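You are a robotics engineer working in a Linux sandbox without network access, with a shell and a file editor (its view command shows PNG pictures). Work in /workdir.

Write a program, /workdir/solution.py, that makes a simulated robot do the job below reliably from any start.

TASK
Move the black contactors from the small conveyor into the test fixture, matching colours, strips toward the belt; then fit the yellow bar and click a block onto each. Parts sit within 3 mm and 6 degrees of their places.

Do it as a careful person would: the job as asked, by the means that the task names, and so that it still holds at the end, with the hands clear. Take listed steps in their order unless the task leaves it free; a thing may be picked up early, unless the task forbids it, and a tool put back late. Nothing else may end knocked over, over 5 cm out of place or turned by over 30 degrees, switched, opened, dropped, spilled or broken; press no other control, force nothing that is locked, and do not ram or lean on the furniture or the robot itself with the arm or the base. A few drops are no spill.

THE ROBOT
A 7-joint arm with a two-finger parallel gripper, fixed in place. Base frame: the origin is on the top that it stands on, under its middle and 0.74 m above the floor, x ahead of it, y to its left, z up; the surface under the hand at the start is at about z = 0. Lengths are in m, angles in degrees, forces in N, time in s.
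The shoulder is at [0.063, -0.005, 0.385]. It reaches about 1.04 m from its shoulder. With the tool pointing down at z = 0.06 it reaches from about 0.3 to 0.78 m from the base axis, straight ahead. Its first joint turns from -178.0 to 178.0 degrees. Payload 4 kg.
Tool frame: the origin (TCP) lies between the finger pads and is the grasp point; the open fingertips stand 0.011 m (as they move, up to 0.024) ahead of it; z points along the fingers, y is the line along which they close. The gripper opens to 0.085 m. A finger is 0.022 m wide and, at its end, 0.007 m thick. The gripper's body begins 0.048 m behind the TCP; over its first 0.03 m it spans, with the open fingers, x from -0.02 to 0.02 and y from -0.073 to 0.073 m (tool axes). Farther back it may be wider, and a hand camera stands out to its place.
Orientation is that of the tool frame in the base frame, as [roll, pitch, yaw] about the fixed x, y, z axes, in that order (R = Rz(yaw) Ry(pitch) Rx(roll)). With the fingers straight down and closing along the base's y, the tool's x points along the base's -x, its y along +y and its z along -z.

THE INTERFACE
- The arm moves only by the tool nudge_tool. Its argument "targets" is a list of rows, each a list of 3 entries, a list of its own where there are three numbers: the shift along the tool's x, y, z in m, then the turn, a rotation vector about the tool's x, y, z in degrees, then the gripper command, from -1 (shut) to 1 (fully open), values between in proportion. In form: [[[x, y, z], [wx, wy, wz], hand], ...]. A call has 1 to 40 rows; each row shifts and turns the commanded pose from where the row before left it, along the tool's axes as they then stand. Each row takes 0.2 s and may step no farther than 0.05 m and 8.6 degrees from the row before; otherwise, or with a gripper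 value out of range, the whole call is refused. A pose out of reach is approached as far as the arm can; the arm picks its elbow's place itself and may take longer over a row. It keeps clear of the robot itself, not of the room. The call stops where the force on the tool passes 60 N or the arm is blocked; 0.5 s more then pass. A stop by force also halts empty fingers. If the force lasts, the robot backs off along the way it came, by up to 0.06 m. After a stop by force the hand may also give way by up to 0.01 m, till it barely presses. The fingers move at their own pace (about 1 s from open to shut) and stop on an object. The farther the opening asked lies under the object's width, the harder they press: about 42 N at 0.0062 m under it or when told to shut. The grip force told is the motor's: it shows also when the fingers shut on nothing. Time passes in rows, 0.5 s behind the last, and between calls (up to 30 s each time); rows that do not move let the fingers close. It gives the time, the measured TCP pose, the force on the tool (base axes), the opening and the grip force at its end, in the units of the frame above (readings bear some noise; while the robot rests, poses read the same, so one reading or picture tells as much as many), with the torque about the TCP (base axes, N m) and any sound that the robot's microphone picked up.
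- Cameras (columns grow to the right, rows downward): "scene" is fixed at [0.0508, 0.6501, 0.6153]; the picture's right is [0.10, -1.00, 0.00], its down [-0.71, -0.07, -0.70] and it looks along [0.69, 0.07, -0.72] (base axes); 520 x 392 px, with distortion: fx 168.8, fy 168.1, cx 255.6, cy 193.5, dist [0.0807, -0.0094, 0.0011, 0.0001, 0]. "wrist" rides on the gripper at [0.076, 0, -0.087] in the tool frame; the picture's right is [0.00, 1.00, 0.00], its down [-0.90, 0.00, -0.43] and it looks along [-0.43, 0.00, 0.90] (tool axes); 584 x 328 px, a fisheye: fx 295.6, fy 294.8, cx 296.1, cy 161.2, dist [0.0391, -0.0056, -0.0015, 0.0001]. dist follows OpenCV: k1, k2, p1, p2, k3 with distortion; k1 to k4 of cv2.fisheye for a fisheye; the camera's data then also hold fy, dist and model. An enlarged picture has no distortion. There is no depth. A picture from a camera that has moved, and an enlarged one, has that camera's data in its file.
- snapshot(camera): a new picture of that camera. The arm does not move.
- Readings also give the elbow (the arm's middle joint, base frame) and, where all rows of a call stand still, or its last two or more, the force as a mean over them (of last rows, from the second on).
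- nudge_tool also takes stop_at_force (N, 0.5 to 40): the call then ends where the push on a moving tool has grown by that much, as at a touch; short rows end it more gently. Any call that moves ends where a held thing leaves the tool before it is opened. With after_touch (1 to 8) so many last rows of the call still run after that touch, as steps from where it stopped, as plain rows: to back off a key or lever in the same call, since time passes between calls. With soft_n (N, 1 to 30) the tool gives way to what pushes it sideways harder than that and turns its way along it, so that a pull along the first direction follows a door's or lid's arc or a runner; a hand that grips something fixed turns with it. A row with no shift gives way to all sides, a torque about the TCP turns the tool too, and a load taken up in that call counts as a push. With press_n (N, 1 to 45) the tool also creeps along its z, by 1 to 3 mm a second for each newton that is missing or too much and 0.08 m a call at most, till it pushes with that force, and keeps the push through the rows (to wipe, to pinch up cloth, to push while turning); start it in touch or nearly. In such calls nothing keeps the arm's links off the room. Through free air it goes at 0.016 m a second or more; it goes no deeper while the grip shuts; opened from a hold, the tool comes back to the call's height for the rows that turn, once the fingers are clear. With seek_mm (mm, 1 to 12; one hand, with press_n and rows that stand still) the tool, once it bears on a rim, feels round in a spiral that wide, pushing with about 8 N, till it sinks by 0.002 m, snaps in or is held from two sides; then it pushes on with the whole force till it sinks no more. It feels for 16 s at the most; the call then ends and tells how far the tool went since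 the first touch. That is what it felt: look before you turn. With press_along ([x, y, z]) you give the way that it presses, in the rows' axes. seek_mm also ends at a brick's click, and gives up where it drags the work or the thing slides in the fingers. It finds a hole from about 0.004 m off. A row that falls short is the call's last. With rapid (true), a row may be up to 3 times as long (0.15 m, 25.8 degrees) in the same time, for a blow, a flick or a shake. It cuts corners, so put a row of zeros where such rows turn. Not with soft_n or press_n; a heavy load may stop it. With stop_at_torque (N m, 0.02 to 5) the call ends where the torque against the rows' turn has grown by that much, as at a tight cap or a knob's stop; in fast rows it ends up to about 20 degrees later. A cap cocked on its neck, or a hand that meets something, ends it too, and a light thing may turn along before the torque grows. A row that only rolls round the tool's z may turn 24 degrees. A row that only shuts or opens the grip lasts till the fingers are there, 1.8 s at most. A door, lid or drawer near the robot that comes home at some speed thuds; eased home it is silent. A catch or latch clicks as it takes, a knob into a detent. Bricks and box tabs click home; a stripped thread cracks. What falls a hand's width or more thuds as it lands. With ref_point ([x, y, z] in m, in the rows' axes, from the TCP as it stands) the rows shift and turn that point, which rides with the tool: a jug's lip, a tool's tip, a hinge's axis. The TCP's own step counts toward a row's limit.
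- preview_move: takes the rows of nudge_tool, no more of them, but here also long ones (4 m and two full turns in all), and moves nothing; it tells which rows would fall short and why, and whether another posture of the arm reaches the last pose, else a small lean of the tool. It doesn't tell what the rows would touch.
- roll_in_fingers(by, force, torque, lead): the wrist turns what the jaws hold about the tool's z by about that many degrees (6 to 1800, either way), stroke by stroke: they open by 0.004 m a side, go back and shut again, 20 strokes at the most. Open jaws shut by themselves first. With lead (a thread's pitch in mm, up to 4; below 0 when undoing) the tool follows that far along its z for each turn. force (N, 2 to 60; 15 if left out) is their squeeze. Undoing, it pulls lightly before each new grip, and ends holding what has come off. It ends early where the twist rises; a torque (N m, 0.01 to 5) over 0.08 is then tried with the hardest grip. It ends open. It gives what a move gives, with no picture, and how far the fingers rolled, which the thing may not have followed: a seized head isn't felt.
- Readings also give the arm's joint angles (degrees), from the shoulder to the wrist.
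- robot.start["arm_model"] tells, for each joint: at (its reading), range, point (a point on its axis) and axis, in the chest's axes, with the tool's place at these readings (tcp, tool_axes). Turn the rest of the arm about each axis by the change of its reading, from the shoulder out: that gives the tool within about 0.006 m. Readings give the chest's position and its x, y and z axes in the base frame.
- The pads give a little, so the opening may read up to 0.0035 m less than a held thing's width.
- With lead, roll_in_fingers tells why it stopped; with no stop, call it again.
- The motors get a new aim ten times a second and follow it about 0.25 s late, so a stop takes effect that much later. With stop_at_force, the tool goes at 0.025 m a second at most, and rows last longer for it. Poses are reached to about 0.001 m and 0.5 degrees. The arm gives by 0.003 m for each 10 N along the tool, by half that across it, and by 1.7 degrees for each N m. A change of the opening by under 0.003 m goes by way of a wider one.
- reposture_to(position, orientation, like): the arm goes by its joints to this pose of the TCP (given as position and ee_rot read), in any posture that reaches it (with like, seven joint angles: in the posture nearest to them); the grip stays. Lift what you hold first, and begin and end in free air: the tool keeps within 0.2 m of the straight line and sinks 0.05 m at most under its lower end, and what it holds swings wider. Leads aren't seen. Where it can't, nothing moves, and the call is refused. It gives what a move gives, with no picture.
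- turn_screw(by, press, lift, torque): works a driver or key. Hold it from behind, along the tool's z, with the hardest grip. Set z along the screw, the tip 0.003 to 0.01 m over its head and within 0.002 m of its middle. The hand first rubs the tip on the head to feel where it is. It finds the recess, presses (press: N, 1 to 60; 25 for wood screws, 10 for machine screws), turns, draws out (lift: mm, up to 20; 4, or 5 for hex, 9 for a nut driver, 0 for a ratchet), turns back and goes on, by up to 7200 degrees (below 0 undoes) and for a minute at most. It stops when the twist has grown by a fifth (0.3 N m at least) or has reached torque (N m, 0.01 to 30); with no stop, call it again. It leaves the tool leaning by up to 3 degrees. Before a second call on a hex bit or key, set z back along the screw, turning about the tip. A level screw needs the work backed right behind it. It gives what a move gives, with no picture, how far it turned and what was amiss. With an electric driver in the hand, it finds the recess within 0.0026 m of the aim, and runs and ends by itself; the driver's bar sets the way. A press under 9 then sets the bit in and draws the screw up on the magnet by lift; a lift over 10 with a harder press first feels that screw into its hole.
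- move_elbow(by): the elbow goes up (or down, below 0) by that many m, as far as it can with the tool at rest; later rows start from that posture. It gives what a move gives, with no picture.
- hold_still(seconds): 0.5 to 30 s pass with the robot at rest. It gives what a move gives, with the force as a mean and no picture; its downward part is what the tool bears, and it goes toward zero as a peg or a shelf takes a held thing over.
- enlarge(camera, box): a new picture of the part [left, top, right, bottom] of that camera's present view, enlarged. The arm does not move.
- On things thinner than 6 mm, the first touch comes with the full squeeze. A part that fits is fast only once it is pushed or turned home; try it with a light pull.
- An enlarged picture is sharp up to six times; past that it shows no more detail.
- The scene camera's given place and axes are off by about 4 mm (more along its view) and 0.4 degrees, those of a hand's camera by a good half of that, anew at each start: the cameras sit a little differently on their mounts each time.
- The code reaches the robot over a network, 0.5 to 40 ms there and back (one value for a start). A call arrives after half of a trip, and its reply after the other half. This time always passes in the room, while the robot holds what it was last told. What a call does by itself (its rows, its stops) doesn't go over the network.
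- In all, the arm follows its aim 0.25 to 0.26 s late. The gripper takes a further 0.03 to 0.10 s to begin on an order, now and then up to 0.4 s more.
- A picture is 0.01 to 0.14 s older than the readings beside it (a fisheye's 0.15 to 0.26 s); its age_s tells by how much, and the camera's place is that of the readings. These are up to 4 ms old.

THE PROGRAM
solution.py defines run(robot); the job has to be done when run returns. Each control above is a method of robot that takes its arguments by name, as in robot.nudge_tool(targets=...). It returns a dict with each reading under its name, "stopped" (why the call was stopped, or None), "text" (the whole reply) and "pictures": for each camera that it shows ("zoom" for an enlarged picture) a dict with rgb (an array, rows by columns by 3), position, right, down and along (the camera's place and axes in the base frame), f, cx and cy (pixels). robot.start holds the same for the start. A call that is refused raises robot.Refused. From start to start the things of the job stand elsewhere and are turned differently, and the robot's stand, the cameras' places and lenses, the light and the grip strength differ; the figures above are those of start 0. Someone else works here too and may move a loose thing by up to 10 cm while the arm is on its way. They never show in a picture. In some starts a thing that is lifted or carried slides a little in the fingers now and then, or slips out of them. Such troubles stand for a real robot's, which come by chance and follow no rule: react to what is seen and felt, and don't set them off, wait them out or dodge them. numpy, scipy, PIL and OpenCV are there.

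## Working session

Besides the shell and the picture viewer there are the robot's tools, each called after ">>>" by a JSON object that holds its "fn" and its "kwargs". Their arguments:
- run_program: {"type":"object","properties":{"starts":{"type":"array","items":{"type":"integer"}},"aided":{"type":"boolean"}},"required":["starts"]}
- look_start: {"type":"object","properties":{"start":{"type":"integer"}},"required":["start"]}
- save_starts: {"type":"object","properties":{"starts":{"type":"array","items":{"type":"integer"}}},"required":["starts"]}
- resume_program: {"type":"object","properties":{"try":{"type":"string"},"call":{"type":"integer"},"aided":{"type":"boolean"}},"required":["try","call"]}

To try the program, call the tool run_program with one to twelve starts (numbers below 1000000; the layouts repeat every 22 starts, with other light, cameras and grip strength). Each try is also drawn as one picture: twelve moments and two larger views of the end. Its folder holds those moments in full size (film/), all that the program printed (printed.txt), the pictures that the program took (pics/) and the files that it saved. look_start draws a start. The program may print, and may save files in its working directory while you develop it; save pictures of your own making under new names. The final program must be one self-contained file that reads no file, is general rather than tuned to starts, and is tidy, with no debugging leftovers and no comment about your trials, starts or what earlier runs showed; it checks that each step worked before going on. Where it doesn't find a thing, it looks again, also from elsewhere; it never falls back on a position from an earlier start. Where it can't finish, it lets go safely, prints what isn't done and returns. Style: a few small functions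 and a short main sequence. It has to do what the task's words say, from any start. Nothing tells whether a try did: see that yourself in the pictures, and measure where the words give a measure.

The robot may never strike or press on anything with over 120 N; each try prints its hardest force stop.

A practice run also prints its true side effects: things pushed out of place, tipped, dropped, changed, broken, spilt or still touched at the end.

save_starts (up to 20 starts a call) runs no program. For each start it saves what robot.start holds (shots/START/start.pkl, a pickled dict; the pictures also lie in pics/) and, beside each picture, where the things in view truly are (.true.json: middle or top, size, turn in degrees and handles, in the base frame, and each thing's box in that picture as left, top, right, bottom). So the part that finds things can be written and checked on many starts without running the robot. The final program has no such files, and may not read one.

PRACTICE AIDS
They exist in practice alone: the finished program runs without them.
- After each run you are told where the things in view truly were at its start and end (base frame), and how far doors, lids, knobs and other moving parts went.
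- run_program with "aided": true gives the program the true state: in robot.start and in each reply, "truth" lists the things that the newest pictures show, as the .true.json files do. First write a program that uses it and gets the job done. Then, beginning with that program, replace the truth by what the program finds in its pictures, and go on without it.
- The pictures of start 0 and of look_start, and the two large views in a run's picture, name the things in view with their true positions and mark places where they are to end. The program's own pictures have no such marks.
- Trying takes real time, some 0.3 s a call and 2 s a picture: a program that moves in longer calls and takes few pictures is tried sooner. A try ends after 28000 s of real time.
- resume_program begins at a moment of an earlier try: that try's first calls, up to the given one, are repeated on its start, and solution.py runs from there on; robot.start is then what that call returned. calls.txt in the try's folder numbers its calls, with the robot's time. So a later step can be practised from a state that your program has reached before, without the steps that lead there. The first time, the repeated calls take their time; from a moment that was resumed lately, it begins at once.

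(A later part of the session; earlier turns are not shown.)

>>> {"fn": "run_program", "kwargs": {"starts": [20,21,130,131,140,146,147,150,157,160,163,165]}}

```text
start 20: the program ran to its end; ended at 544 s after 251 calls; force stops 0; side effects: none; picture: runs/033_start20/film.png
truly, at the start (base frame, m): low volt contactor middle [0.42, 0.341, 0.091], turned -88.0 degrees; mini contactor middle [0.42, 0.423, 0.091], turned -92.0 degrees; low volt contactor middle [0.42, 0.505, 0.091], turned 91.0 degrees; mini contactor middle [0.42, 0.576, 0.091], turned -89.0 degrees; mini contactor middle [0.42, 0.669, 0.091], turned 89.0 degrees; clamping bar middle [0.151, 0.6, 0.013], turned -84.0 degrees; auxiliary block middle [0.148, 0.3, 0.012], turned -93.0 degrees; auxiliary block middle [0.09, 0.317, 0.012], turned -64.0 degrees; auxiliary block middle [0.243, 0.275, 0.012], turned 20.0 degrees; auxiliary block middle [0.222, 0.22, 0.012], turned -81.0 degrees; auxiliary block middle [0.39, 0.215, 0.012], turned -66.0 degrees; contact carrier middle [0.365, -0.082, 0.017], turned -88.0 degrees; copper coil middle [0.28, -0.082, 0.012], turned -85.0 degrees; upper housing middle [0.395, -0.197, 0.018], turned -93.0 degrees
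truly, at the end (base frame, m): low volt contactor middle [0.29, 0.398, 0.041], turned -90.0 degrees; mini contactor middle [0.29, 0.468, 0.041], turned -90.0 degrees; low volt contactor middle [0.29, 0.608, 0.041], turned -90.0 degrees; mini contactor middle [0.29, 0.678, 0.041], turned -90.0 degrees; mini contactor middle [0.29, 0.538, 0.041], turned -90.0 degrees; clamping bar middle [0.268, 0.537, 0.067], turned -90.0 degrees; auxiliary block middle [0.29, 0.538, 0.079], turned -90.0 degrees; auxiliary block middle [0.29, 0.468, 0.079], turned -90.0 degrees; auxiliary block middle [0.29, 0.608, 0.079], turned 90.0 degrees; auxiliary block middle [0.29, 0.398, 0.079], turned -90.0 degrees; auxiliary block middle [0.29, 0.678, 0.079], turned -90.0 degrees; leaflet middle [0.585, 0.521, 0.243], turned -89.0 degrees
Done: loading the contactors.
Done: fitting the bar.
Done: clicking on the blocks.
Done: the final check.

start 21: the program ran to its end; ended at 545 s after 244 calls; force stops 0; side effects: none; picture: runs/033_start21/film.png
truly, at the start (base frame, m): low volt contactor middle [0.42, 0.341, 0.091], turned -89.0 degrees; mini contactor middle [0.42, 0.435, 0.091], turned -102.0 degrees; low volt contactor middle [0.418, 0.51, 0.091], turned 91.0 degrees; mini contactor middle [0.418, 0.605, 0.091], turned -91.0 degrees; mini contactor middle [0.419, 0.674, 0.091], turned 93.0 degrees; clamping bar middle [0.156, 0.515, 0.013], turned -91.0 degrees; auxiliary block middle [0.104, 0.303, 0.012], turned -114.0 degrees; auxiliary block middle [0.204, 0.2, 0.012], turned -120.0 degrees; auxiliary block middle [0.302, 0.268, 0.012], turned -38.0 degrees; auxiliary block middle [0.405, 0.18, 0.012], turned -65.0 degrees; auxiliary block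 middle [0.287, 0.206, 0.012], turned -72.0 degrees; contact carrier middle [0.365, -0.082, 0.017], turned -88.0 degrees; upper housing middle [0.395, -0.197, 0.018], turned -93.0 degrees; copper coil middle [0.28, -0.082, 0.012], turned -85.0 degrees; leaflet middle [0.582, -0.327, 0.133], turned -90.0 degrees; magnet core middle [0.205, -0.082, 0.015], turned -94.0 degrees
truly, at the end (base frame, m): low volt contactor middle [0.29, 0.398, 0.041], turned -90.0 degrees; mini contactor middle [0.289, 0.469, 0.041], turned -90.0 degrees; low volt contactor middle [0.29, 0.608, 0.041], turned -90.0 degrees; mini contactor middle [0.29, 0.678, 0.041], turned -90.0 degrees; mini contactor middle [0.29, 0.539, 0.041], turned -90.0 degrees; clamping bar middle [0.268, 0.538, 0.067], turned -90.0 degrees; auxiliary block middle [0.29, 0.539, 0.079], turned -90.0 degrees; auxiliary block middle [0.29, 0.398, 0.079], turned -90.0 degrees; auxiliary block middle [0.29, 0.678, 0.079], turned 90.0 degrees; auxiliary block middle [0.29, 0.608, 0.079], turned -90.0 degrees; auxiliary block middle [0.289, 0.469, 0.079], turned -90.0 degrees; leaflet middle [0.585, 0.523, 0.243], turned -90.0 degrees
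Done: loading the contactors.
Done: fitting the bar.
Done: clicking on the blocks.
Done: the final check.

start 130: the program ran to its end; ended at 556 s after 246 calls; force stops 0; side effects: none; picture: runs/033_start130/film.png
truly, at the start (base frame, m): low volt contactor middle [0.42, 0.341, 0.091], turned -88.0 degrees; mini contactor middle [0.42, 0.423, 0.091], turned -91.0 degrees; low volt contactor middle [0.42, 0.505, 0.091], turned 91.0 degrees; mini contactor middle [0.419, 0.576, 0.091], turned -89.0 degrees; mini contactor middle [0.42, 0.669, 0.091], turned 89.0 degrees; clamping bar middle [0.151, 0.601, 0.013], turned -84.0 degrees; auxiliary block middle [0.148, 0.3, 0.012], turned -93.0 degrees; auxiliary block middle [0.089, 0.317, 0.012], turned -64.0 degrees; auxiliary block middle [0.243, 0.275, 0.012], turned 20.0 degrees; auxiliary block middle [0.222, 0.22, 0.012], turned -81.0 degrees; auxiliary block middle [0.39, 0.215, 0.012], turned -66.0 degrees; contact carrier middle [0.365, -0.082, 0.017], turned -88.0 degrees; copper coil middle [0.28, -0.082, 0.012], turned -85.0 degrees
truly, at the end (base frame, m): low volt contactor middle [0.29, 0.398, 0.041], turned -90.0 degrees; mini contactor middle [0.289, 0.469, 0.041], turned -90.0 degrees; low volt contactor middle [0.29, 0.609, 0.041], turned -90.0 degrees; mini contactor middle [0.29, 0.678, 0.041], turned -90.0 degrees; mini contactor middle [0.29, 0.538, 0.041], turned -90.0 degrees; clamping bar middle [0.268, 0.538, 0.067], turned -90.0 degrees; auxiliary block middle [0.29, 0.538, 0.079], turned -90.0 degrees; auxiliary block middle [0.29, 0.398, 0.079], turned -90.0 degrees; auxiliary block middle [0.29, 0.609, 0.079], turned 90.0 degrees; auxiliary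 block middle [0.289, 0.469, 0.079], turned -90.0 degrees; auxiliary block middle [0.29, 0.678, 0.079], turned -90.0 degrees; leaflet middle [0.585, 0.521, 0.243], turned -89.0 degrees
Done: loading the contactors.
Done: fitting the bar.
Done: clicking on the blocks.
Done: the final check.

start 131: the program ran to its end; ended at 495 s after 236 calls; force stops 0; side effects: none; picture: runs/033_start131/film.png
truly, at the start (base frame, m): low volt contactor middle [0.42, 0.341, 0.091], turned -89.0 degrees; mini contactor middle [0.42, 0.435, 0.091], turned -102.0 degrees; low volt contactor middle [0.418, 0.51, 0.091], turned 91.0 degrees; mini contactor middle [0.418, 0.605, 0.091], turned -91.0 degrees; mini contactor middle [0.419, 0.674, 0.091], turned 93.0 degrees; clamping bar middle [0.156, 0.515, 0.013], turned -91.0 degrees; auxiliary block middle [0.104, 0.303, 0.012], turned -114.0 degrees; auxiliary block middle [0.204, 0.2, 0.012], turned -120.0 degrees; auxiliary block middle [0.302, 0.268, 0.012], turned -38.0 degrees; auxiliary block middle [0.405, 0.18, 0.012], turned -65.0 degrees; auxiliary block middle [0.287, 0.206, 0.012], turned -72.0 degrees; leaflet middle [0.585, 0.523, 0.243], turned -90.0 degrees
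truly, at the end (base frame, m): low volt contactor middle [0.289, 0.398, 0.041], turned -90.0 degrees; mini contactor middle [0.29, 0.468, 0.041], turned -90.0 degrees; low volt contactor middle [0.29, 0.608, 0.041], turned -90.0 degrees; mini contactor middle [0.29, 0.678, 0.041], turned -90.0 degrees; mini contactor middle [0.29, 0.539, 0.041], turned -90.0 degrees; clamping bar middle [0.268, 0.538, 0.067], turned -90.0 degrees; auxiliary block middle [0.29, 0.539, 0.079], turned -90.0 degrees; auxiliary block middle [0.289, 0.398, 0.079], turned -90.0 degrees; auxiliary block middle [0.29, 0.678, 0.079], turned 90.0 degrees; auxiliary block middle [0.29, 0.608, 0.079], turned -90.0 degrees; auxiliary block middle [0.29, 0.468, 0.079], turned -90.0 degrees; leaflet middle [0.585, 0.523, 0.243], turned -90.0 degrees
Done: loading the contactors.
Done: fitting the bar.
Done: clicking on the blocks.
Done: the final check.

start 140: the program ran to its end; ended at 530 s after 237 calls; force stops 0; side effects: none; picture: runs/033_start140/film.png
truly, at the start (base frame, m): low volt contactor middle [0.538, -0.056, 0.091], turned -134.0 degrees; mini contactor middle [0.593, -0.002, 0.091], turned -132.0 degrees; low volt contactor middle [0.657, 0.061, 0.091], turned 52.0 degrees; mini contactor middle [0.705, 0.109, 0.091], turned -135.0 degrees; mini contactor middle [0.78, 0.188, 0.091], turned 47.0 degrees; clamping bar middle [0.52, 0.293, 0.013], turned -143.0 degrees; auxiliary block middle [0.283, 0.174, 0.012], turned -103.0 degrees; auxiliary block middle [0.238, 0.083, 0.012], turned -123.0 degrees; auxiliary block middle [0.312, 0.042, 0.012], turned -48.0 degrees; auxiliary block middle [0.331, -0.047, 0.012], turned -107.0 degrees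; auxiliary block middle [0.459, -0.128, 0.012], turned -126.0 degrees; contact carrier middle [0.2, -0.316, 0.017], turned -133.0 degrees; copper coil middle [0.14, -0.256, 0.012], turned -130.0 degrees; upper housing middle [0.14, -0.419, 0.018], turned -138.0 degrees; leaflet middle [0.784, -0.044, 0.243], turned -135.0 degrees; magnet core middle [0.087, -0.203, 0.015], turned -139.0 degrees
truly, at the end (base frame, m): low volt contactor middle [0.487, 0.076, 0.041], turned -135.0 degrees; mini contactor middle [0.536, 0.125, 0.041], turned -135.0 degrees; low volt contactor middle [0.635, 0.224, 0.041], turned -135.0 degrees; mini contactor middle [0.685, 0.274, 0.041], turned -135.0 degrees; mini contactor middle [0.585, 0.175, 0.041], turned -135.0 degrees; clamping bar middle [0.57, 0.191, 0.067], turned -135.0 degrees; auxiliary block middle [0.585, 0.175, 0.079], turned -135.0 degrees; auxiliary block middle [0.536, 0.125, 0.079], turned -135.0 degrees; auxiliary block middle [0.635, 0.224, 0.079], turned 45.0 degrees; auxiliary block middle [0.685, 0.274, 0.079], turned 45.0 degrees; auxiliary block middle [0.487, 0.076, 0.079], turned 45.0 degrees; leaflet middle [0.784, -0.044, 0.243], turned -135.0 degrees
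Done: loading the contactors.
Done: fitting the bar.
Done: clicking on the blocks.
Done: the final check.

start 146: the program ran to its end; ended at 522 s after 240 calls; force stops 0; side effects: none; picture: runs/033_start146/film.png
truly, at the start (base frame, m): low volt contactor middle [0.341, -0.42, 0.091], turned -179.0 degrees; mini contactor middle [0.424, -0.418, 0.091], turned 175.0 degrees; low volt contactor middle [0.506, -0.419, 0.091], turned -4.0 degrees; mini contactor middle [0.587, -0.42, 0.091], turned -179.0 degrees; mini contactor middle [0.66, -0.421, 0.091], turned 1.0 degrees; clamping bar middle [0.548, -0.161, 0.013], turned 175.0 degrees; auxiliary block middle [0.377, -0.09, 0.012], turned -171.0 degrees; auxiliary block middle [0.309, -0.131, 0.012], turned 161.0 degrees; auxiliary block middle [0.26, -0.26, 0.012], turned -95.0 degrees; auxiliary block middle [0.276, -0.205, 0.012], turned 169.0 degrees; auxiliary block middle [0.295, -0.343, 0.012], turned -160.0 degrees; leaflet middle [0.518, -0.587, 0.243], turned 180.0 degrees
truly, at the end (base frame, m): low volt contactor middle [0.608, -0.29, 0.041], turned 180.0 degrees; mini contactor middle [0.468, -0.29, 0.041], turned 180.0 degrees; low volt contactor middle [0.398, -0.29, 0.041], turned 180.0 degrees; mini contactor middle [0.678, -0.29, 0.041], turned -180.0 degrees; mini contactor middle [0.538, -0.29, 0.041], turned -180.0 degrees; clamping bar middle [0.538, -0.268, 0.067], turned -180.0 degrees; auxiliary block middle [0.678, -0.29, 0.079], turned 180.0 degrees; auxiliary block middle [0.468, -0.29, 0.079], turned 180.0 degrees; auxiliary block middle [0.538, -0.29, 0.079], turned 180.0 degrees; auxiliary block middle [0.398, -0.29, 0.079], turned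 -180.0 degrees; auxiliary block middle [0.608, -0.29, 0.079], turned -180.0 degrees; leaflet middle [0.518, -0.587, 0.243], turned 180.0 degrees
Done: loading the contactors.
Done: fitting the bar.
Done: clicking on the blocks.
Done: the final check.

start 147: the program ran to its end; ended at 548 s after 235 calls; force stops 0; side effects: none; picture: runs/033_start147/film.png
truly, at the start (base frame, m): low volt contactor middle [0.538, -0.056, 0.091], turned -134.0 degrees; mini contactor middle [0.604, 0.01, 0.091], turned -138.0 degrees; low volt contactor middle [0.661, 0.063, 0.091], turned 50.0 degrees; mini contactor middle [0.714, 0.121, 0.091], turned -135.0 degrees; mini contactor middle [0.764, 0.172, 0.091], turned 45.0 degrees; clamping bar middle [0.487, 0.276, 0.013], turned -127.0 degrees; auxiliary block middle [0.28, 0.076, 0.012], turned -135.0 degrees; auxiliary block middle [0.248, 0.107, 0.012], turned -129.0 degrees; auxiliary block middle [0.356, 0.055, 0.012], turned -30.0 degrees; auxiliary block middle [0.384, -0.012, 0.012], turned -102.0 degrees; auxiliary block middle [0.476, -0.17, 0.012], turned -175.0 degrees; leaflet middle [0.784, -0.045, 0.243], turned -135.0 degrees
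truly, at the end (base frame, m): low volt contactor middle [0.487, 0.076, 0.041], turned -135.0 degrees; mini contactor middle [0.536, 0.126, 0.041], turned -135.0 degrees; low volt contactor middle [0.636, 0.225, 0.041], turned -135.0 degrees; mini contactor middle [0.684, 0.274, 0.041], turned -135.0 degrees; mini contactor middle [0.586, 0.175, 0.041], turned -135.0 degrees; clamping bar middle [0.57, 0.19, 0.067], turned -135.0 degrees; auxiliary block middle [0.586, 0.175, 0.079], turned 45.0 degrees; auxiliary block middle [0.536, 0.126, 0.079], turned -135.0 degrees; auxiliary block middle [0.487, 0.076, 0.079], turned -135.0 degrees; auxiliary block middle [0.636, 0.225, 0.079], turned -135.0 degrees; auxiliary block middle [0.684, 0.274, 0.079], turned 45.0 degrees; leaflet middle [0.784, -0.045, 0.243], turned -135.0 degrees
Done: loading the contactors.
Done: fitting the bar.
Done: clicking on the blocks.
Done: the final check.

start 150: the program ran to its end; ended at 543 s after 231 calls; force stops 0; side effects: none; picture: runs/033_start150/film.png
truly, at the start (base frame, m): low volt contactor middle [0.538, -0.056, 0.091], turned -134.0 degrees; mini contactor middle [0.597, 0.006, 0.091], turned -138.0 degrees; low volt contactor middle [0.651, 0.056, 0.091], turned 50.0 degrees; mini contactor middle [0.713, 0.119, 0.091], turned -136.0 degrees; mini contactor middle [0.77, 0.176, 0.091], turned 44.0 degrees; clamping bar middle [0.496, 0.248, 0.013], turned -136.0 degrees; auxiliary block middle [0.275, 0.091, 0.012], turned -120.0 degrees; auxiliary block middle [0.264, -0.027, 0.012], turned -150.0 degrees; auxiliary block middle [0.438, -0.025, 0.012], turned -22.0 degrees; auxiliary block middle [0.238, 0.037, 0.012], turned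 -150.0 degrees; auxiliary block middle [0.386, -0.076, 0.012], turned -125.0 degrees
truly, at the end (base frame, m): low volt contactor middle [0.486, 0.076, 0.041], turned -135.0 degrees; mini contactor middle [0.536, 0.125, 0.041], turned -135.0 degrees; low volt contactor middle [0.635, 0.224, 0.041], turned -135.0 degrees; mini contactor middle [0.684, 0.274, 0.041], turned -135.0 degrees; mini contactor middle [0.586, 0.175, 0.041], turned -135.0 degrees; clamping bar middle [0.57, 0.19, 0.067], turned -135.0 degrees; auxiliary block middle [0.635, 0.224, 0.079], turned -135.0 degrees; auxiliary block middle [0.486, 0.076, 0.079], turned 45.0 degrees; auxiliary block middle [0.684, 0.274, 0.079], turned 45.0 degrees; auxiliary block middle [0.536, 0.125, 0.079], turned -135.0 degrees; auxiliary block middle [0.586, 0.175, 0.079], turned -135.0 degrees; leaflet middle [0.784, -0.045, 0.243], turned -135.0 degrees
Done: loading the contactors.
Done: fitting the bar.
Done: clicking on the blocks.
Done: the final check.

start 157: the program ran to its end; ended at 713 s after 260 calls; force stops 0; side effects: none; picture: runs/033_start157/film.png
truly, at the start (base frame, m): low volt contactor middle [0.42, 0.341, 0.091], turned -89.0 degrees; mini contactor middle [0.42, 0.423, 0.091], turned -91.0 degrees; low volt contactor middle [0.42, 0.505, 0.091], turned 91.0 degrees; mini contactor middle [0.42, 0.578, 0.091], turned -89.0 degrees; mini contactor middle [0.42, 0.669, 0.091], turned 89.0 degrees; clamping bar middle [0.153, 0.594, 0.013], turned -89.0 degrees; auxiliary block middle [0.142, 0.33, 0.012], turned -80.0 degrees; auxiliary block middle [0.167, 0.217, 0.012], turned -129.0 degrees; auxiliary block middle [0.342, 0.281, 0.012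], turned -10.0 degrees; auxiliary block middle [0.413, 0.224, 0.012], turned -97.0 degrees; auxiliary block middle [0.24, 0.267, 0.012], turned -68.0 degrees; leaflet middle [0.585, 0.523, 0.243], turned -90.0 degrees
truly, at the end (base frame, m): low volt contactor middle [0.29, 0.398, 0.041], turned -90.0 degrees; mini contactor middle [0.289, 0.468, 0.041], turned -90.0 degrees; low volt contactor middle [0.29, 0.608, 0.041], turned -90.0 degrees; mini contactor middle [0.29, 0.678, 0.041], turned -90.0 degrees; mini contactor middle [0.29, 0.538, 0.041], turned -90.0 degrees; clamping bar middle [0.268, 0.539, 0.067], turned -90.0 degrees; auxiliary block middle [0.289, 0.468, 0.079], turned 90.0 degrees; auxiliary block middle [0.29, 0.398, 0.079], turned -90.0 degrees; auxiliary block middle [0.29, 0.678, 0.079], turned 90.0 degrees; auxiliary block middle [0.29, 0.608, 0.079], turned -90.0 degrees; auxiliary block middle [0.29, 0.538, 0.079], turned -90.0 degrees; leaflet middle [0.585, 0.523, 0.243], turned -90.0 degrees
Done: loading the contactors.
Done: fitting the bar.
Trying again: a part slipped out of the fingers.
Done: clicking on the blocks.
Done: the final check.

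start 160: the program ran to its end; ended at 506 s after 233 calls; force stops 0; side effects: none; picture: runs/033_start160/film.png
truly, at the start (base frame, m): low volt contactor middle [0.535, -0.056, 0.091], turned -131.0 degrees; mini contactor middle [0.596, 0.002, 0.091], turned -137.0 degrees; low volt contactor middle [0.65, 0.06, 0.091], turned 45.0 degrees; mini contactor middle [0.724, 0.129, 0.091], turned -128.0 degrees; mini contactor middle [0.792, 0.2, 0.091], turned 48.0 degrees; clamping bar middle [0.48, 0.25, 0.013], turned -144.0 degrees; auxiliary block middle [0.335, 0.048, 0.012], turned -137.0 degrees; auxiliary block middle [0.28, -0.003, 0.012], turned -137.0 degrees; auxiliary block middle [0.423, -0.025, 0.012], turned -38.0 degrees; auxiliary block middle [0.254, 0.038, 0.012], turned -138.0 degrees; auxiliary block middle [0.407, -0.127, 0.012], turned -123.0 degrees
truly, at the end (base frame, m): low volt contactor middle [0.487, 0.076, 0.041], turned -135.0 degrees; mini contactor middle [0.685, 0.275, 0.041], turned -135.0 degrees; low volt contactor middle [0.635, 0.224, 0.041], turned -135.0 degrees; mini contactor middle [0.586, 0.175, 0.041], turned -135.0 degrees; mini contactor middle [0.536, 0.126, 0.041], turned -135.0 degrees; clamping bar middle [0.57, 0.19, 0.067], turned -135.0 degrees; auxiliary block middle [0.487, 0.076, 0.079], turned -136.0 degrees; auxiliary block middle [0.586, 0.175, 0.079], turned 45.0 degrees; auxiliary block middle [0.635, 0.224, 0.079], turned 45.0 degrees; auxiliary block middle [0.536, 0.126, 0.079], turned 45.0 degrees; auxiliary block middle [0.685, 0.275, 0.079], turned -135.0 degrees; leaflet middle [0.784, -0.045, 0.243], turned -135.0 degrees
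Done: loading the contactors.
Done: fitting the bar.
Done: clicking on the blocks.
Done: the final check.

start 163: the program ran to its end; ended at 602 s after 246 calls; force stops 0; side effects: none; picture: runs/033_start163/film.png
truly, at the start (base frame, m): low volt contactor middle [0.424, 0.346, 0.091], turned -89.0 degrees; mini contactor middle [0.416, 0.413, 0.091], turned -91.0 degrees; low volt contactor middle [0.421, 0.522, 0.091], turned 89.0 degrees; mini contactor middle [0.42, 0.587, 0.091], turned -89.0 degrees; mini contactor middle [0.417, 0.659, 0.091], turned 91.0 degrees; clamping bar middle [0.138, 0.532, 0.013], turned -84.0 degrees; auxiliary block middle [0.157, 0.279, 0.012], turned -79.0 degrees; auxiliary block middle [0.232, 0.158, 0.012], turned -74.0 degrees; auxiliary block middle [0.241, 0.266, 0.012], turned -30.0 degrees; auxiliary block middle [0.337, 0.292, 0.012], turned -70.0 degrees; auxiliary block middle [0.355, 0.226, 0.012], turned -78.0 degrees
truly, at the end (base frame, m): low volt contactor middle [0.291, 0.398, 0.041], turned -90.0 degrees; mini contactor middle [0.29, 0.468, 0.041], turned -90.0 degrees; low volt contactor middle [0.29, 0.608, 0.041], turned -90.0 degrees; mini contactor middle [0.29, 0.678, 0.041], turned -90.0 degrees; mini contactor middle [0.29, 0.538, 0.041], turned -90.0 degrees; clamping bar middle [0.268, 0.538, 0.067], turned -90.0 degrees; auxiliary block middle [0.29, 0.538, 0.079], turned -90.0 degrees; auxiliary block middle [0.29, 0.468, 0.079], turned 90.0 degrees; auxiliary block middle [0.29, 0.678, 0.079], turned -90.0 degrees; auxiliary block middle [0.291, 0.398, 0.079], turned -90.0 degrees; auxiliary block middle [0.29, 0.608, 0.079], turned -90.0 degrees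; leaflet middle [0.582, 0.521, 0.243], turned -91.0 degrees
Trying again: a part slipped out of the fingers.
Done: loading the contactors.
Done: fitting the bar.
Done: clicking on the blocks.
Done: the final check.

start 165: the program ran to its end; ended at 743 s after 277 calls; force stops 0; side effects: none; picture: runs/033_start165/film.png
truly, at the start (base frame, m): low volt contactor middle [0.42, 0.341, 0.091], turned -89.0 degrees; mini contactor middle [0.417, 0.43, 0.091], turned -92.0 degrees; low volt contactor middle [0.424, 0.496, 0.091], turned 91.0 degrees; mini contactor middle [0.42, 0.587, 0.091], turned -89.0 degrees; mini contactor middle [0.424, 0.692, 0.091], turned 89.0 degrees; clamping bar middle [0.153, 0.521, 0.013], turned -97.0 degrees; auxiliary block middle [0.076, 0.373, 0.012], turned -109.0 degrees; auxiliary block middle [0.228, 0.222, 0.012], turned -91.0 degrees; auxiliary block middle [0.158, 0.28, 0.012], turned 30.0 degrees; auxiliary block middle [0.279, 0.178, 0.012], turned -108.0 degrees; auxiliary block middle [0.376, 0.235, 0.012], turned -91.0 degrees; leaflet middle [0.585, 0.523, 0.243], turned -90.0 degrees
truly, at the end (base frame, m): low volt contactor middle [0.29, 0.399, 0.041], turned -90.0 degrees; mini contactor middle [0.29, 0.468, 0.041], turned -90.0 degrees; low volt contactor middle [0.29, 0.608, 0.041], turned -90.0 degrees; mini contactor middle [0.29, 0.679, 0.041], turned -90.0 degrees; mini contactor middle [0.29, 0.539, 0.041], turned -90.0 degrees; clamping bar middle [0.268, 0.538, 0.067], turned -90.0 degrees; auxiliary block middle [0.29, 0.539, 0.079], turned -90.0 degrees; auxiliary block middle [0.29, 0.468, 0.079], turned -90.0 degrees; auxiliary block middle [0.29, 0.399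, 0.079], turned -90.0 degrees; auxiliary block middle [0.29, 0.608, 0.079], turned -90.0 degrees; auxiliary block middle [0.29, 0.679, 0.079], turned -90.0 degrees; leaflet middle [0.585, 0.523, 0.243], turned -90.0 degrees
Trying again: a part slipped out of the fingers.
Done: loading the contactors.
Done: fitting the bar.
Trying again: the fingers did not get hold of a block.
Done: clicking on the blocks.
Done: the final check.
```

View /workdir/runs/033_start165/film.png

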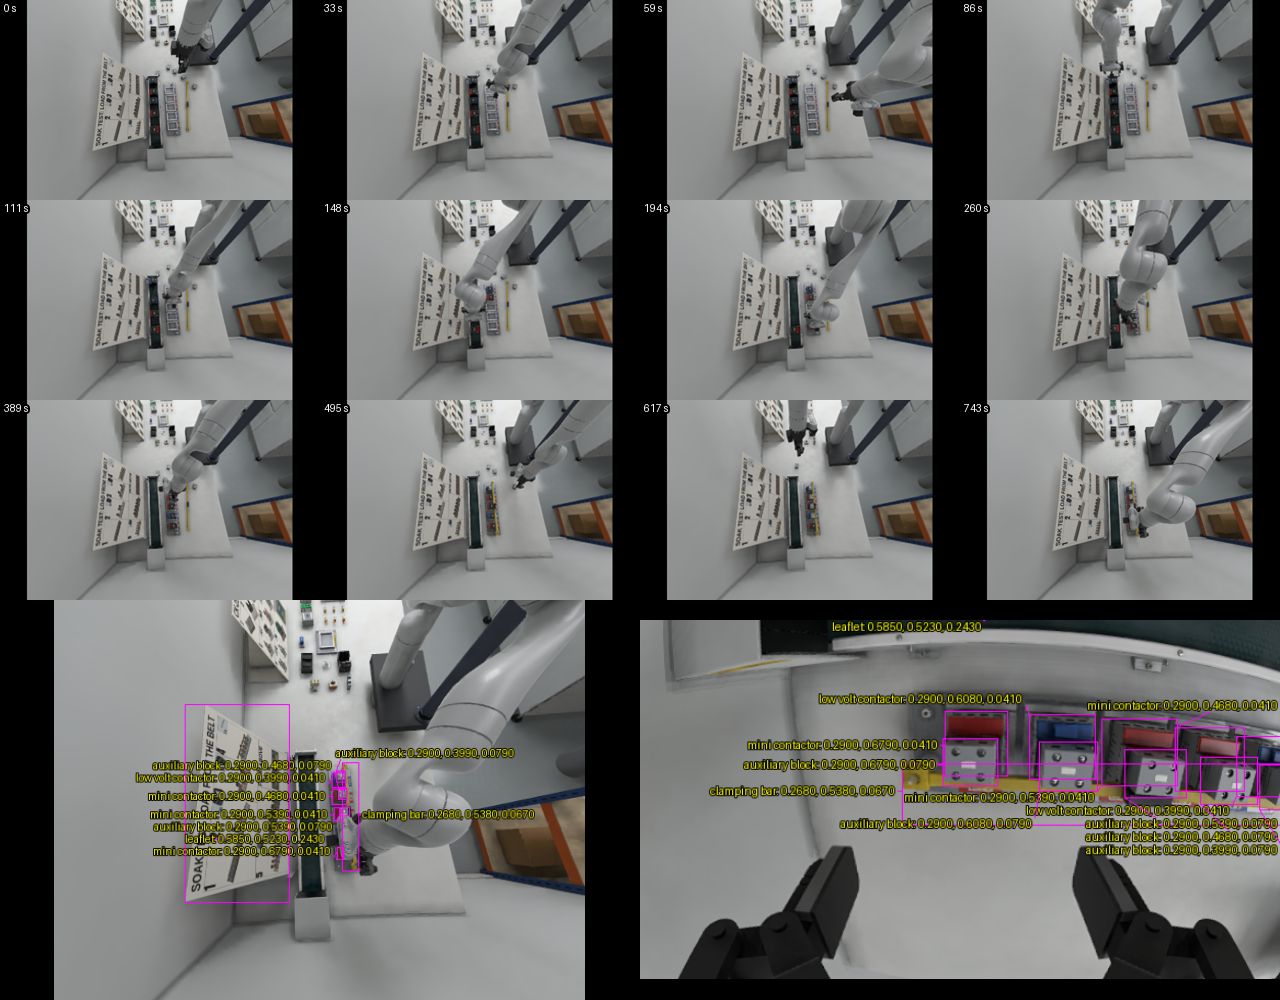

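```bash
cd /workdir && cp solution.py dev/solution_033.py && cp -r dev/src dev/src_v033 && sed -n 1,470p solution.py
```

```text
"""Loads the contactors from the belt into the test fixture, fits the clamping bar and clicks on the blocks.

Lengths are in mm and angles in degrees; poses are 4 x 4 matrices in the base frame.
"""
import contextlib
import copy
import functools
import itertools
from dataclasses import dataclass

import cv2
import numpy as np
from scipy.optimize import linear_sum_assignment
from scipy.spatial.transform import Rotation

inv = np.linalg.inv
norm = np.linalg.norm


class Trouble(Exception):
    """A step did not work."""


# ---------------------------------------------------------------- poses

def shift(x=0.0, y=0.0, z=0.0):
    pose = np.eye(4)
    pose[:3, 3] = x, y, z
    return pose


def turn(x=0.0, y=0.0, z=0.0):
    pose = np.eye(4)
    pose[:3, :3] = cv2.Rodrigues(np.radians([x, y, z]))[0]
    return pose


def rotvec(pose):
    return Rotation.from_matrix(pose[:3, :3]).as_rotvec(degrees=True)


def apply(pose, points):
    return np.asarray(points, float) @ pose[:3, :3].T + pose[:3, 3]


def nudged(pose, step):
    """The pose after a shift and a turn (six numbers) in its own axes."""
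    return pose @ shift(*step[:3]) @ turn(*step[3:])


def tilt(pose):
    """How far the z axis of a pose is from straight up."""
    return np.degrees(np.arccos(np.clip(pose[2, 2], -1, 1)))


def apart(first, second, points):
    """How far the points move at most from one pose to the other."""
    return norm(apply(first, points) - apply(second, points), axis=1).max()


def grid(*spans):
    """Every combination of one value from each span, as rows."""
    return np.stack(np.meshgrid(*spans, indexing="ij"), axis=-1).reshape(-1, len(spans)).astype(float)


def bearing(vector):
    return np.degrees(np.arctan2(vector[1], vector[0]))


def wrap(angle):
    return (angle + 180) % 360 - 180


# ---------------------------------------------------------------- shapes

# How a colour ranks in each picture channel: brightness, redness, blueness, and red or blue.
COLOURS = {"black": (0, 0, 0, 0), "grey": (1, 0, 0, 0), "bench": (2, 0, 0, 0), "white": (3, 0, 0, 0),
           "red": (1, 9, 0, 0), "blue": (1, 0, 9, 0), "yellow": (1, 0, -9, 0), "label": (1, 0, 0, 9)}


def box(x, y, z, colour, disc=False):
    """A box from its three ranges, where a single number spans from minus to plus."""
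    ranges = [(-r, r) if np.isscalar(r) else sorted(r) for r in (x, y, z)]
    return *np.transpose(ranges), COLOURS[colour], disc


def spot(x, y, z, radius, colour):
    """A round mark or hole on a face that looks up."""
    return box((x - radius, x + radius), (y - radius, y + radius), (z - 0.1, z + 0.05), colour, disc=True)


class Shape:
    """A rigid body made of coloured boxes."""

    def __init__(self, *boxes):
        self.low, self.high, self.colour, self.disc = (np.array(column) for column in zip(*boxes))
        self.centres, self.halves = (self.high + self.low) / 2, (self.high - self.low) / 2
        self.corners = grid(*zip(self.low.min(0), self.high.max(0)))
        self.middle = self.corners.mean(0)
        self.radius = norm(self.corners[0] - self.middle)

    def distance(self, points):
        """How far each point is from the body; negative inside it."""
        over = np.abs(points[:, None] - self.centres) - self.halves
        return (norm(np.maximum(over, 0), axis=2) + np.minimum(over.max(2), 0)).min(1)

    def cast(self, eye, points):
        """Where the rays from the eye to the points first meet the body (1 at the point), and its colour there."""
        rays = (points - eye)[:, None] + 1e-9
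        ends = (self.low - eye) / rays, (self.high - eye) / rays
        enter, leave = np.minimum(*ends).max(2), np.maximum(*ends).min(2)
        hit = (enter < leave) & (enter > 0)
        if self.disc.any():
            offsets = eye + enter[:, self.disc, None] * rays - self.centres[self.disc]
            hit[:, self.disc] &= norm(offsets[..., :2], axis=2) < self.halves[self.disc, 0]
        enter = np.where(hit, enter, np.inf)
        return enter.min(1), self.colour[enter.argmin(1)]

    def edges(self):
        """Points on the body's outer edges, and the edges' directions there."""
        points, directions = [], []
        for centre, half, disc in zip(self.centres, self.halves, self.disc):
            if disc:
                angles = np.arange(14) * np.pi / 7
                ring = np.c_[np.cos(angles), np.sin(angles), 0 * angles]
                points += list(centre + half * (ring + [0, 0, 1]))
                directions += list(np.cross([0, 0, 1], ring))
                continue
            for axis in np.flatnonzero(half > 1.5):
                count = int(np.clip(half[axis] / 1.3, 4, 60))
                spans = [[-1, 1] if size > 0.5 else [0] for size in half]
                spans[axis] = np.linspace(-1, 1, count + 2)[1:-1]
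                for place in itertools.product(*spans):
                    points.append(centre + half * place)
                    directions.append(np.eye(3)[axis])
        points, directions = np.array(points), np.array(directions)
        outer = self.distance(points) > -0.2
        return points[outer], directions[outer]

    def sketch(self):
        """The same body with fewer edge points, and of a long one only those round its middle."""
        sketch, near = copy.copy(self), norm(self.edges[0] - self.middle, axis=1) < 50
        sketch.edges, sketch.radius = [column[near][::3] for column in self.edges], min(self.radius, 50)
        return sketch

    def skin(self):
        """Points spread over the body's surface, for judging its clearance."""
        points = []
        for centre, half in zip(self.centres, self.halves):
            if half.min() > 0.5:
                spacing = np.clip(1.2 * half.min(), 6, 16)
                spread = grid(*(np.linspace(-1, 1, 2 + int(2 * size / spacing)) for size in half))
                points += list(centre + half * spread[np.abs(spread).max(1) == 1])
        return np.array(points)


@dataclass(eq=False)
class Thing:
    shape: Shape
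    pose: np.ndarray

    @property
    def middle(self):
        return apply(self.pose, self.shape.middle)


class Part(Thing):
    def __init__(self, kind, pose):
        super().__init__(kind.shape, pose)
        self.kind, self.in_doubt = kind, False

    def moved(self, pose):
        """How far the part's corners are from where they would be in another pose."""
        return min(apart(self.pose @ turn(z=spin), pose, self.shape.corners) for spin in self.kind.turns)

    def sits_in(self, seat):
        return self.kind is seat.kind and self.moved(seat.pose) < 5


def gap(thing, others):
    """How far a thing is from the nearest of the others; negative if it overlaps one."""
    points = apply(thing.pose, np.r_[thing.shape.skin, thing.shape.centres])
    return min(other.shape.distance(apply(inv(other.pose), points)).min() for other in others)


def clearance(points, things):
    """How far each point is from the bench and from the things; exact up to 20 mm."""
    gaps = points[:, 2].copy()
    for thing in things:
        local = apply(inv(thing.pose), points)
        near = (np.abs(local - thing.shape.middle) < thing.shape.corners[-1] - thing.shape.middle + 20).all(1)
        if near.any():
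            gaps[near] = np.minimum(gaps[near], thing.shape.distance(local[near]))
    return gaps


# The parts stand on their origin, with y along the fixture's row and x toward the belt once they are in place.

@dataclass
class Grip:
    """A way to close the fingers on a part."""
    closing: float  # their turn about the part's z axis
    width: float  # the part's width between them
    pivot: float  # the height at which the pads bear
    depth: float  # how far the fingertips go beyond that
    cost: float = 0


@dataclass(eq=False)
class Kind:
    name: str
    shape: Shape
    grips: tuple
    faces: tuple  # the turns from upright that lay it on another face
    turns: tuple  # the turns about z that leave it the same
    lookalike: float  # a turn about z that could be mistaken for none
    good: float  # the share of matching edges from which it counts as seen
    hover: float  # from how high over its seat it is lowered in
    topples: tuple = ()  # the turns from upright at which it falls on its side when let go


def contactor(colour, *extras):
    return Shape(box(28.9, 22.4, (0, 12), "black"), box(28.5, 22, (12, 44), "black"), box(14.9, 22, (44, 56.8), "black"),
                 box(5, 7, (56.8, 61), "grey"), box((15.6, 28.4), 22.1, (44, 46.4), colour),
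                 box((-15.2, -15), 19, (47, 55.5), "white"),
                 *(spot(-22.3, y, 44, 3.1, "black") for y in (-16.5, -5.5, 5.5, 16.5)), *extras)


SIDES = (turn(y=90), turn(y=-90), turn(x=90), turn(x=-90))
CONTACTOR = dict(grips=(Grip(90, 58, 32, 12), Grip(0, 45, 32, 12, cost=26)), faces=SIDES,
                 turns=(0,), lookalike=180, good=0.6, hover=16)
RED = Kind("red contactor", contactor("red"), **CONTACTOR)
BLUE = Kind("blue contactor", contactor("blue", box((17, 27), 9, (46.3, 52.7), "blue")), **CONTACTOR)
BLOCK = Kind("block", Shape(
    box(13.75, 17.75, (0, 24), "grey"), box(2.4, 5, (24, 24.6), "white"), box(5.5, 7.5, 0.1, "black"),
    *(spot(x, y, 24, 3.2, "black") for x in (-8.8, 8.8) for y in (-8.8, 8.8)),
    *(box((13.65 * s, 13.85 * s), (5.5 * t, 12.5 * t), (10, 16), "black") for s in (-1, 1) for t in (-1, 1))),
    grips=(Grip(0, 36, 16, 8), Grip(90, 28, 16, 8, cost=16), Grip(0, 36, 12, 2, cost=30), Grip(90, 28, 12, 2, cost=46)),
    faces=(*SIDES, turn(x=180)), turns=(0, 180), lookalike=90, good=0.47, hover=10)
BAR = Kind("bar", Shape(
    box(5.4, 179, (0, 9.9), "yellow"), box(5.5, 19.7, (9.9, 24.8), "black"),
    *(box(9.9, (179 * s, 201 * s), (0, 9.9), "yellow") for s in (-1, 1))),
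    grips=(Grip(90, 12, 21, 5), Grip(0, 40, 21.5, 1, cost=200), Grip(90, 12, 5, 4, cost=200)),
    faces=(*SIDES[:2], turn(y=180)), turns=(0, 180), lookalike=0, good=0.65, hover=30, topples=(turn(y=150), turn(y=-150)))

# The fixture's frame lies on the bench under its middle pocket.
POCKETS = (-140, -70, 0, 70, 140)
FLOOR, BELT = 10, 60
BAR_SEAT = shift(-22.2, 0, 55)
BLOCK_SEAT = shift(z=57)


def markings(y):
    return [box((-53.45, -40), (y - 22.15, y + 22.15), (FLOOR, FLOOR + 0.2), "label"),
            box((-51.3, -42), (y - 12.2, y + 12.2), (FLOOR + 0.2, FLOOR + 0.4), "white"),
            *(spot(18.1, y + side, FLOOR - 0.2, 1.9, "yellow") for side in (-11.1, 11.1))]


def rims(y):
    return [*(box((30 * s, 37.9 * s), (y - 31.35, y + 31.35), (FLOOR, 22), "white") for s in (-1, 1)),
            *(box(30, (y + 23.5 * s, y + 31.35 * s), (FLOOR, 22), "white") for s in (-1, 1))]


ROW = Shape(*(piece for y in POCKETS for piece in markings(y)[:2] + rims(y)))
MARKINGS = Shape(*(mark for y in POCKETS for mark in markings(y)))
FIXTURE = Shape(box((-54.5, 41.3), 208, (0, FLOOR - 0.3), "grey"), *(rim for y in POCKETS for rim in rims(y)),
                *(box((-22.2 - r, -22.2 + r), (y - r, y + r), z, "white")
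                  for y in (-190.4, 190.4) for r, z in ((8, (FLOOR, 55)), (3, (55, 76)))))
CONVEYOR = Shape(box((88, 174), (-276, 300), (0, 54), "white"), box((96, 166), (-274, 300), (54, BELT), "black"),
                 box((88, 96), (-243, 300), (54, 66), "white"), box((166, 174), (-243, 300), (54, 66), "white"),
                 box((86, 175), (-252, -243), (54, 86), "white"), box((174, 186), (-240, -226), (54, 78), "black"),
                 box((78, 182), (250, 400), (0, 150), "white"), box((198, 420), 235, (0, 110), "bench"))
LEAFLET, LEAFLET_POSE = Shape(box((0, 60), 235, (0, 340), "bench")), shift(198, 0, 110) @ turn(y=35)
STAND = Shape(box((-90, 121), (-130, 222), (68, 101), "black"), box((-90, 121), 110, (0, 68), "grey"),
              box((5, 115), 55, (101, 440), "white"), box((-75, 5), (130, 210), (101, 900), "black"))


def fingertip(opening):
    """How far the fingertips stand ahead of the TCP."""
    return np.sqrt(57.15 ** 2 - (opening / 2 - 5.5) ** 2) - 32.5


@functools.lru_cache(None)
def hand(opening):
    tip, pad = fingertip(opening), opening / 2
    fingers = [box(x, (side * pad, side * (pad + thick)), (tip - back, tip - front), "black")
               for side in (-1, 1) for x, thick, back, front in ((11, 7, 38, 0), (14, 14, 42, 18), (14, 23, 46, 32), (20, 31, 70, 43))]
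    return Shape(*fingers, box(20, max(pad + 31, 64), (-100, -48), "black"), box(38, 42, (-150, -62), "black"),
                 box((38, 102), 25, (-130, -72), "black"), box((-66, -38), 28, (-130, -76), "black"),
                 box((-46, 95), 46, (-310, -140), "white"))


# ---------------------------------------------------------------- vision

CONTRAST = np.array([0.25, 0.35, 0.25, 0.3])  # a step that counts as a full edge, for each channel
SECTORS = 16  # how many directions of edges are told apart
# How freely a fit may shift and turn a part: one that stands on something, one between the fingers, any other.
RESTING, GRIPPED, FREE = (30, 30, 0.02, 0.02, 0.02, 20), (10, 1, 10, 0.3, 10, 0.5), (10,) * 6


class View:
    """A picture of the hand camera, split into the channels of COLOURS."""

    def __init__(self, picture, pose, hand):
        self.lens, self.pose, self.hand = picture, pose, hand
        rgb = picture["rgb"].astype(np.float32)
        bright = rgb[rgb.sum(2) >= np.median(rgb.sum(2))] + 1
        rgb = cv2.GaussianBlur(rgb / np.median(bright / bright.mean(1, keepdims=True), axis=0), (0, 0), 0.7)
        level = rgb.mean(2) + 0.25 * np.percentile(rgb, 90)
        redness = (rgb[..., 0] - rgb[..., 1:].mean(2)) / level
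        blueness = (rgb[..., 2] - rgb[..., :2].mean(2)) / level
        self.channels = (np.dstack([np.log(level), redness, blueness, np.maximum(redness, blueness)]) / CONTRAST).astype(np.float32)

    def project(self, points):
        return project(self.lens, apply(inv(self.pose), points))

    def contains(self, points):
        pixels = self.project(points)
        return np.all((pixels > 2) & (pixels < np.array(self.channels.shape[1::-1]) - 3), axis=-1)

    def outline(self, thing, others):
        """The part of a thing's outline that is in the picture."""
        edges = outline(thing, self.pose[:3, 3], [self.hand, *others])
        return [column[self.contains(edges[0])] for column in edges]

    def sample(self, points):
        """The channels where a grid of points appears."""
        if not len(points):
            return np.zeros((*points.shape[:2], 4))
        return cv2.remap(self.channels, self.project(points).astype(np.float32), None, cv2.INTER_LINEAR,
                         borderMode=cv2.BORDER_REPLICATE)

    def edge_maps(self, points, spread):
        """Gives a function that maps, over a grid of points, how clearly an edge of some channel and direction
        shows within a spread of each."""
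        pixels = self.project(points).astype(np.float32)
        size = (2 * int(spread * self.lens["f"] / norm(points.mean((0, 1)) - self.pose[:3, 3])) + 1,) * 2
        disc = cv2.getStructuringElement(cv2.MORPH_ELLIPSE, size)
        down, right = np.gradient(cv2.GaussianBlur(self.channels, (0, 0), 0.8), axis=(0, 1))
        strength, angle = np.clip((np.hypot(right, down) - 0.04) / 0.12, 0, 1), np.arctan2(down, right)
        layers = [strength * np.clip((np.cos(angle - 2 * np.pi * sector / SECTORS) - 0.88) / 0.08, 0, 1)
                  for sector in range(SECTORS)]
        layers = np.array([cv2.blur(cv2.dilate(cv2.blur(layer, (2, 2)), disc), size) for layer in layers])

        @functools.lru_cache(None)
        def edge_map(channel, sector, signed):
            edges = layers[..., channel]
            rising, falling = edges[sector], edges[sector - SECTORS // 2]
            shown = np.maximum(rising, 0.5 * falling * (channel == 0)) if signed else 0.7 * np.maximum(rising, falling)
            return cv2.remap((50 * (shown - edges.mean(0))).astype(np.int16), pixels, None, cv2.INTER_NEAREST)
        return edge_map


def project(lens, points):
    """The pixels of points that are given in the camera's frame."""
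    across = norm(points[..., :2], axis=-1, keepdims=True) + 1e-9
    angle = np.minimum(np.arctan2(across, points[..., 2:]), 1.5)
    if lens.get("model") == "fisheye":
        radius = angle * np.polyval([*lens["dist"][::-1], 1], angle ** 2)
    else:
        radius = np.tan(angle)
    return points[..., :2] / across * radius * [lens["f"], lens.get("fy", lens["f"])] + [lens["cx"], lens["cy"]]


def cast(eye, points, things):
    """Where the rays from the eye to the points first meet a thing (1 at the point), and its colour there."""
    depth, colour = np.full(len(points), np.inf), np.tile(COLOURS["bench"], (len(points), 1))
    rays = (points - eye) / norm(points - eye, axis=1, keepdims=True)
    for thing in things:
        near = np.flatnonzero(norm(np.cross(thing.middle - eye, rays), axis=1) < thing.shape.radius)
        if len(near):
            local = inv(thing.pose)
            hit, shade = thing.shape.cast(apply(local, eye), apply(local, points[near]))
            first = hit < depth[near]
            depth[near[first]], colour[near[first]] = hit[first], shade[first]
    return depth, colour


def outline(thing, eye, others):
    """The edge points of a thing that the eye sees: each with the way across the edge, the channel that
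    shows it and the sign of the step in that channel (0 between faces of one colour)."""
    points, directions = thing.shape.edges
    points = apply(thing.pose, points)
    shown = (1 - cast(eye, points, [thing, *others])[0]) * norm(points - eye, axis=1) < 1
    points, across = points[shown], np.cross(directions[shown] @ thing.pose[:3, :3].T, points[shown] - eye)
    across /= norm(across, axis=1, keepdims=True) + 1e-9
    ahead, behind = (cast(eye, points + side * across, [thing, *others])[1] for side in (0.7, -0.7))
    channel = np.abs(ahead - behind).argmax(1)
    return points, across, channel, np.sign(ahead - behind)[np.arange(len(points)), channel]


def search(shape, view, centre, radius, attitudes, cell, count=1, seen_with=(), clear_of=()):
    """Slides a shape, in each attitude, over the bench round a centre. Gives the poses that match best.

    Some things may be named that are in the picture with it at the centre, and some that leave it no room."""
    half, border = int(radius / cell), int(shape.radius / cell) + 8
    steps = cell * np.arange(-half - border, half + border + 1)
    eye = view.pose[:3, 3]

    @functools.lru_cache(None)
    def plane(z):
        points = grid(centre[0] + steps, centre[1] + steps, [z]).reshape(len(steps), -1, 3)
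        return cv2.split(cv2.GaussianBlur(view.sample(points), (0, 0), 0.6))

    def window(point, z, channel):
        i, j = np.clip(np.round((point[:2] - centre[:2]) / cell).astype(int) + border, 0, 2 * border)
        return plane(z)[channel][i:i + 2 * half + 1, j:j + 2 * half + 1]

    best, choice = np.zeros((2 * half + 1,) * 2), np.zeros((2 * half + 1,) * 2, int)
    for index, attitude in enumerate(attitudes):
        points, across, channels, signs = outline(Thing(shape, shift(*centre[:2]) @ attitude), eye, seen_with)
        chosen = np.flatnonzero(signs)
        chosen = chosen[::1 + len(chosen) // 160]
        score = np.zeros(best.shape, np.float32)
        for i in chosen:
            z = 5 * round(points[i, 2] / 5)
            point = points[i] + (eye - points[i]) * (z - points[i, 2]) / (eye[2] - points[i, 2])
            side = 1.5 * cell * signs[i] * across[i] / (norm(across[i, :2]) + 1e-9)
            score += np.clip(window(point + side, z, channels[i]) - window(point - side, z, channels[i]), -1, 1)
        score /= len(chosen) + 20
        choice[score > best], best = index, np.maximum(score, best)
    offsets = cell * (np.indices(best.shape).reshape(2, -1).T - half)
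    middles = np.c_[centre[:2] + offsets, np.full(best.size, apply(attitudes[0], shape.middle)[2])]
    best[clearance(middles, clear_of).reshape(best.shape) < 4] = 0
    matches = []
    for _ in range(count):
        i, j = np.unravel_index(best.argmax(), best.shape)
        place = shift(centre[0] + cell * (i - half), centre[1] + cell * (j - half))
        matches.append(place @ attitudes[choice[i, j]])
        cv2.circle(best, (int(j), int(i)), int(min(22, radius / 3) / cell), -1, -1)
    return matches


def search_space(shape, views, centre, reach, attitudes, clear_of):
    """Slides a shape, in each attitude, through the space within a reach (x, y, z) of a centre, as several views
    show it. Gives each attitude's best pose in each tile of that space, the best of them first."""
    cell = min(3, shape.radius / 13) * np.array([1, 1, 2])
    half, border = (reach / cell).astype(int), (shape.radius / cell).astype(int) + [5, 5, 1]
    space = centre + cell * grid(*(range(-count, count + 1) for count in half + border))
    size, inner = 2 * (half + border) + 1, 2 * half + 1
    layers = space.reshape(*size, 3).transpose(2, 0, 1, 3)
    maps = [view.edge_maps(layers.reshape(-1, size[1], 3), cell[0]) for view in views]

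    def window(volume, start):
        (x, y, z), (far_x, far_y, far_z) = start, start + inner
        return volume.reshape(*layers.shape[:3], -1)[z:far_z, x:far_x, y:far_y]

    places, matches = window(layers, border).reshape(-1, 3), []
    free = clearance(places, clear_of) > 0.3 * np.ptp(shape.corners, axis=0).min()
    tiling = np.round((places - centre)[:, :2] / 60) @ [1, 100]
    tiles = [np.flatnonzero(free & (tiling == number)) for number in np.unique(tiling[free])]
    for attitude in attitudes:
        centred, score, weight = attitude @ shift(*-shape.middle), np.zeros((*inner[[2, 0, 1]], 1), np.int16), 0
        for view, edge_map in zip(views, maps):
            eye = view.pose[:3, 3]
            points, across, channels, signs = outline(Thing(shape, shift(*centre) @ centred), eye, [])
            level = centre[2] + cell[2] * np.round((points[:, 2:] - centre[2]) / cell[2])
            levelled = points + (eye - points) * (level - points[:, 2:]) / (eye[2] - points[:, 2:])
            starts = np.clip(np.round((levelled - centre) / cell).astype(int) + border, 0, 2 * border)
            rise = view.project(points + np.where(signs, signs, 1)[:, None] * across) - view.project(points)
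            sectors = np.round(np.arctan2(rise[:, 1], rise[:, 0]) / (2 * np.pi) * SECTORS).astype(int) % SECTORS
            for start, *edge in zip(starts, channels, sectors, signs != 0):
                score += window(edge_map(*edge), start)
            weight += 20 + np.where(signs, 1, 0.7).sum()
        for best in (tile[score.ravel()[tile].argmax()] for tile in tiles):
            matches.append((score.flat[best] / weight, shift(*places[best]) @ centred))
    return [pose for _, pose in sorted(matches, key=lambda match: -match[0])]
```

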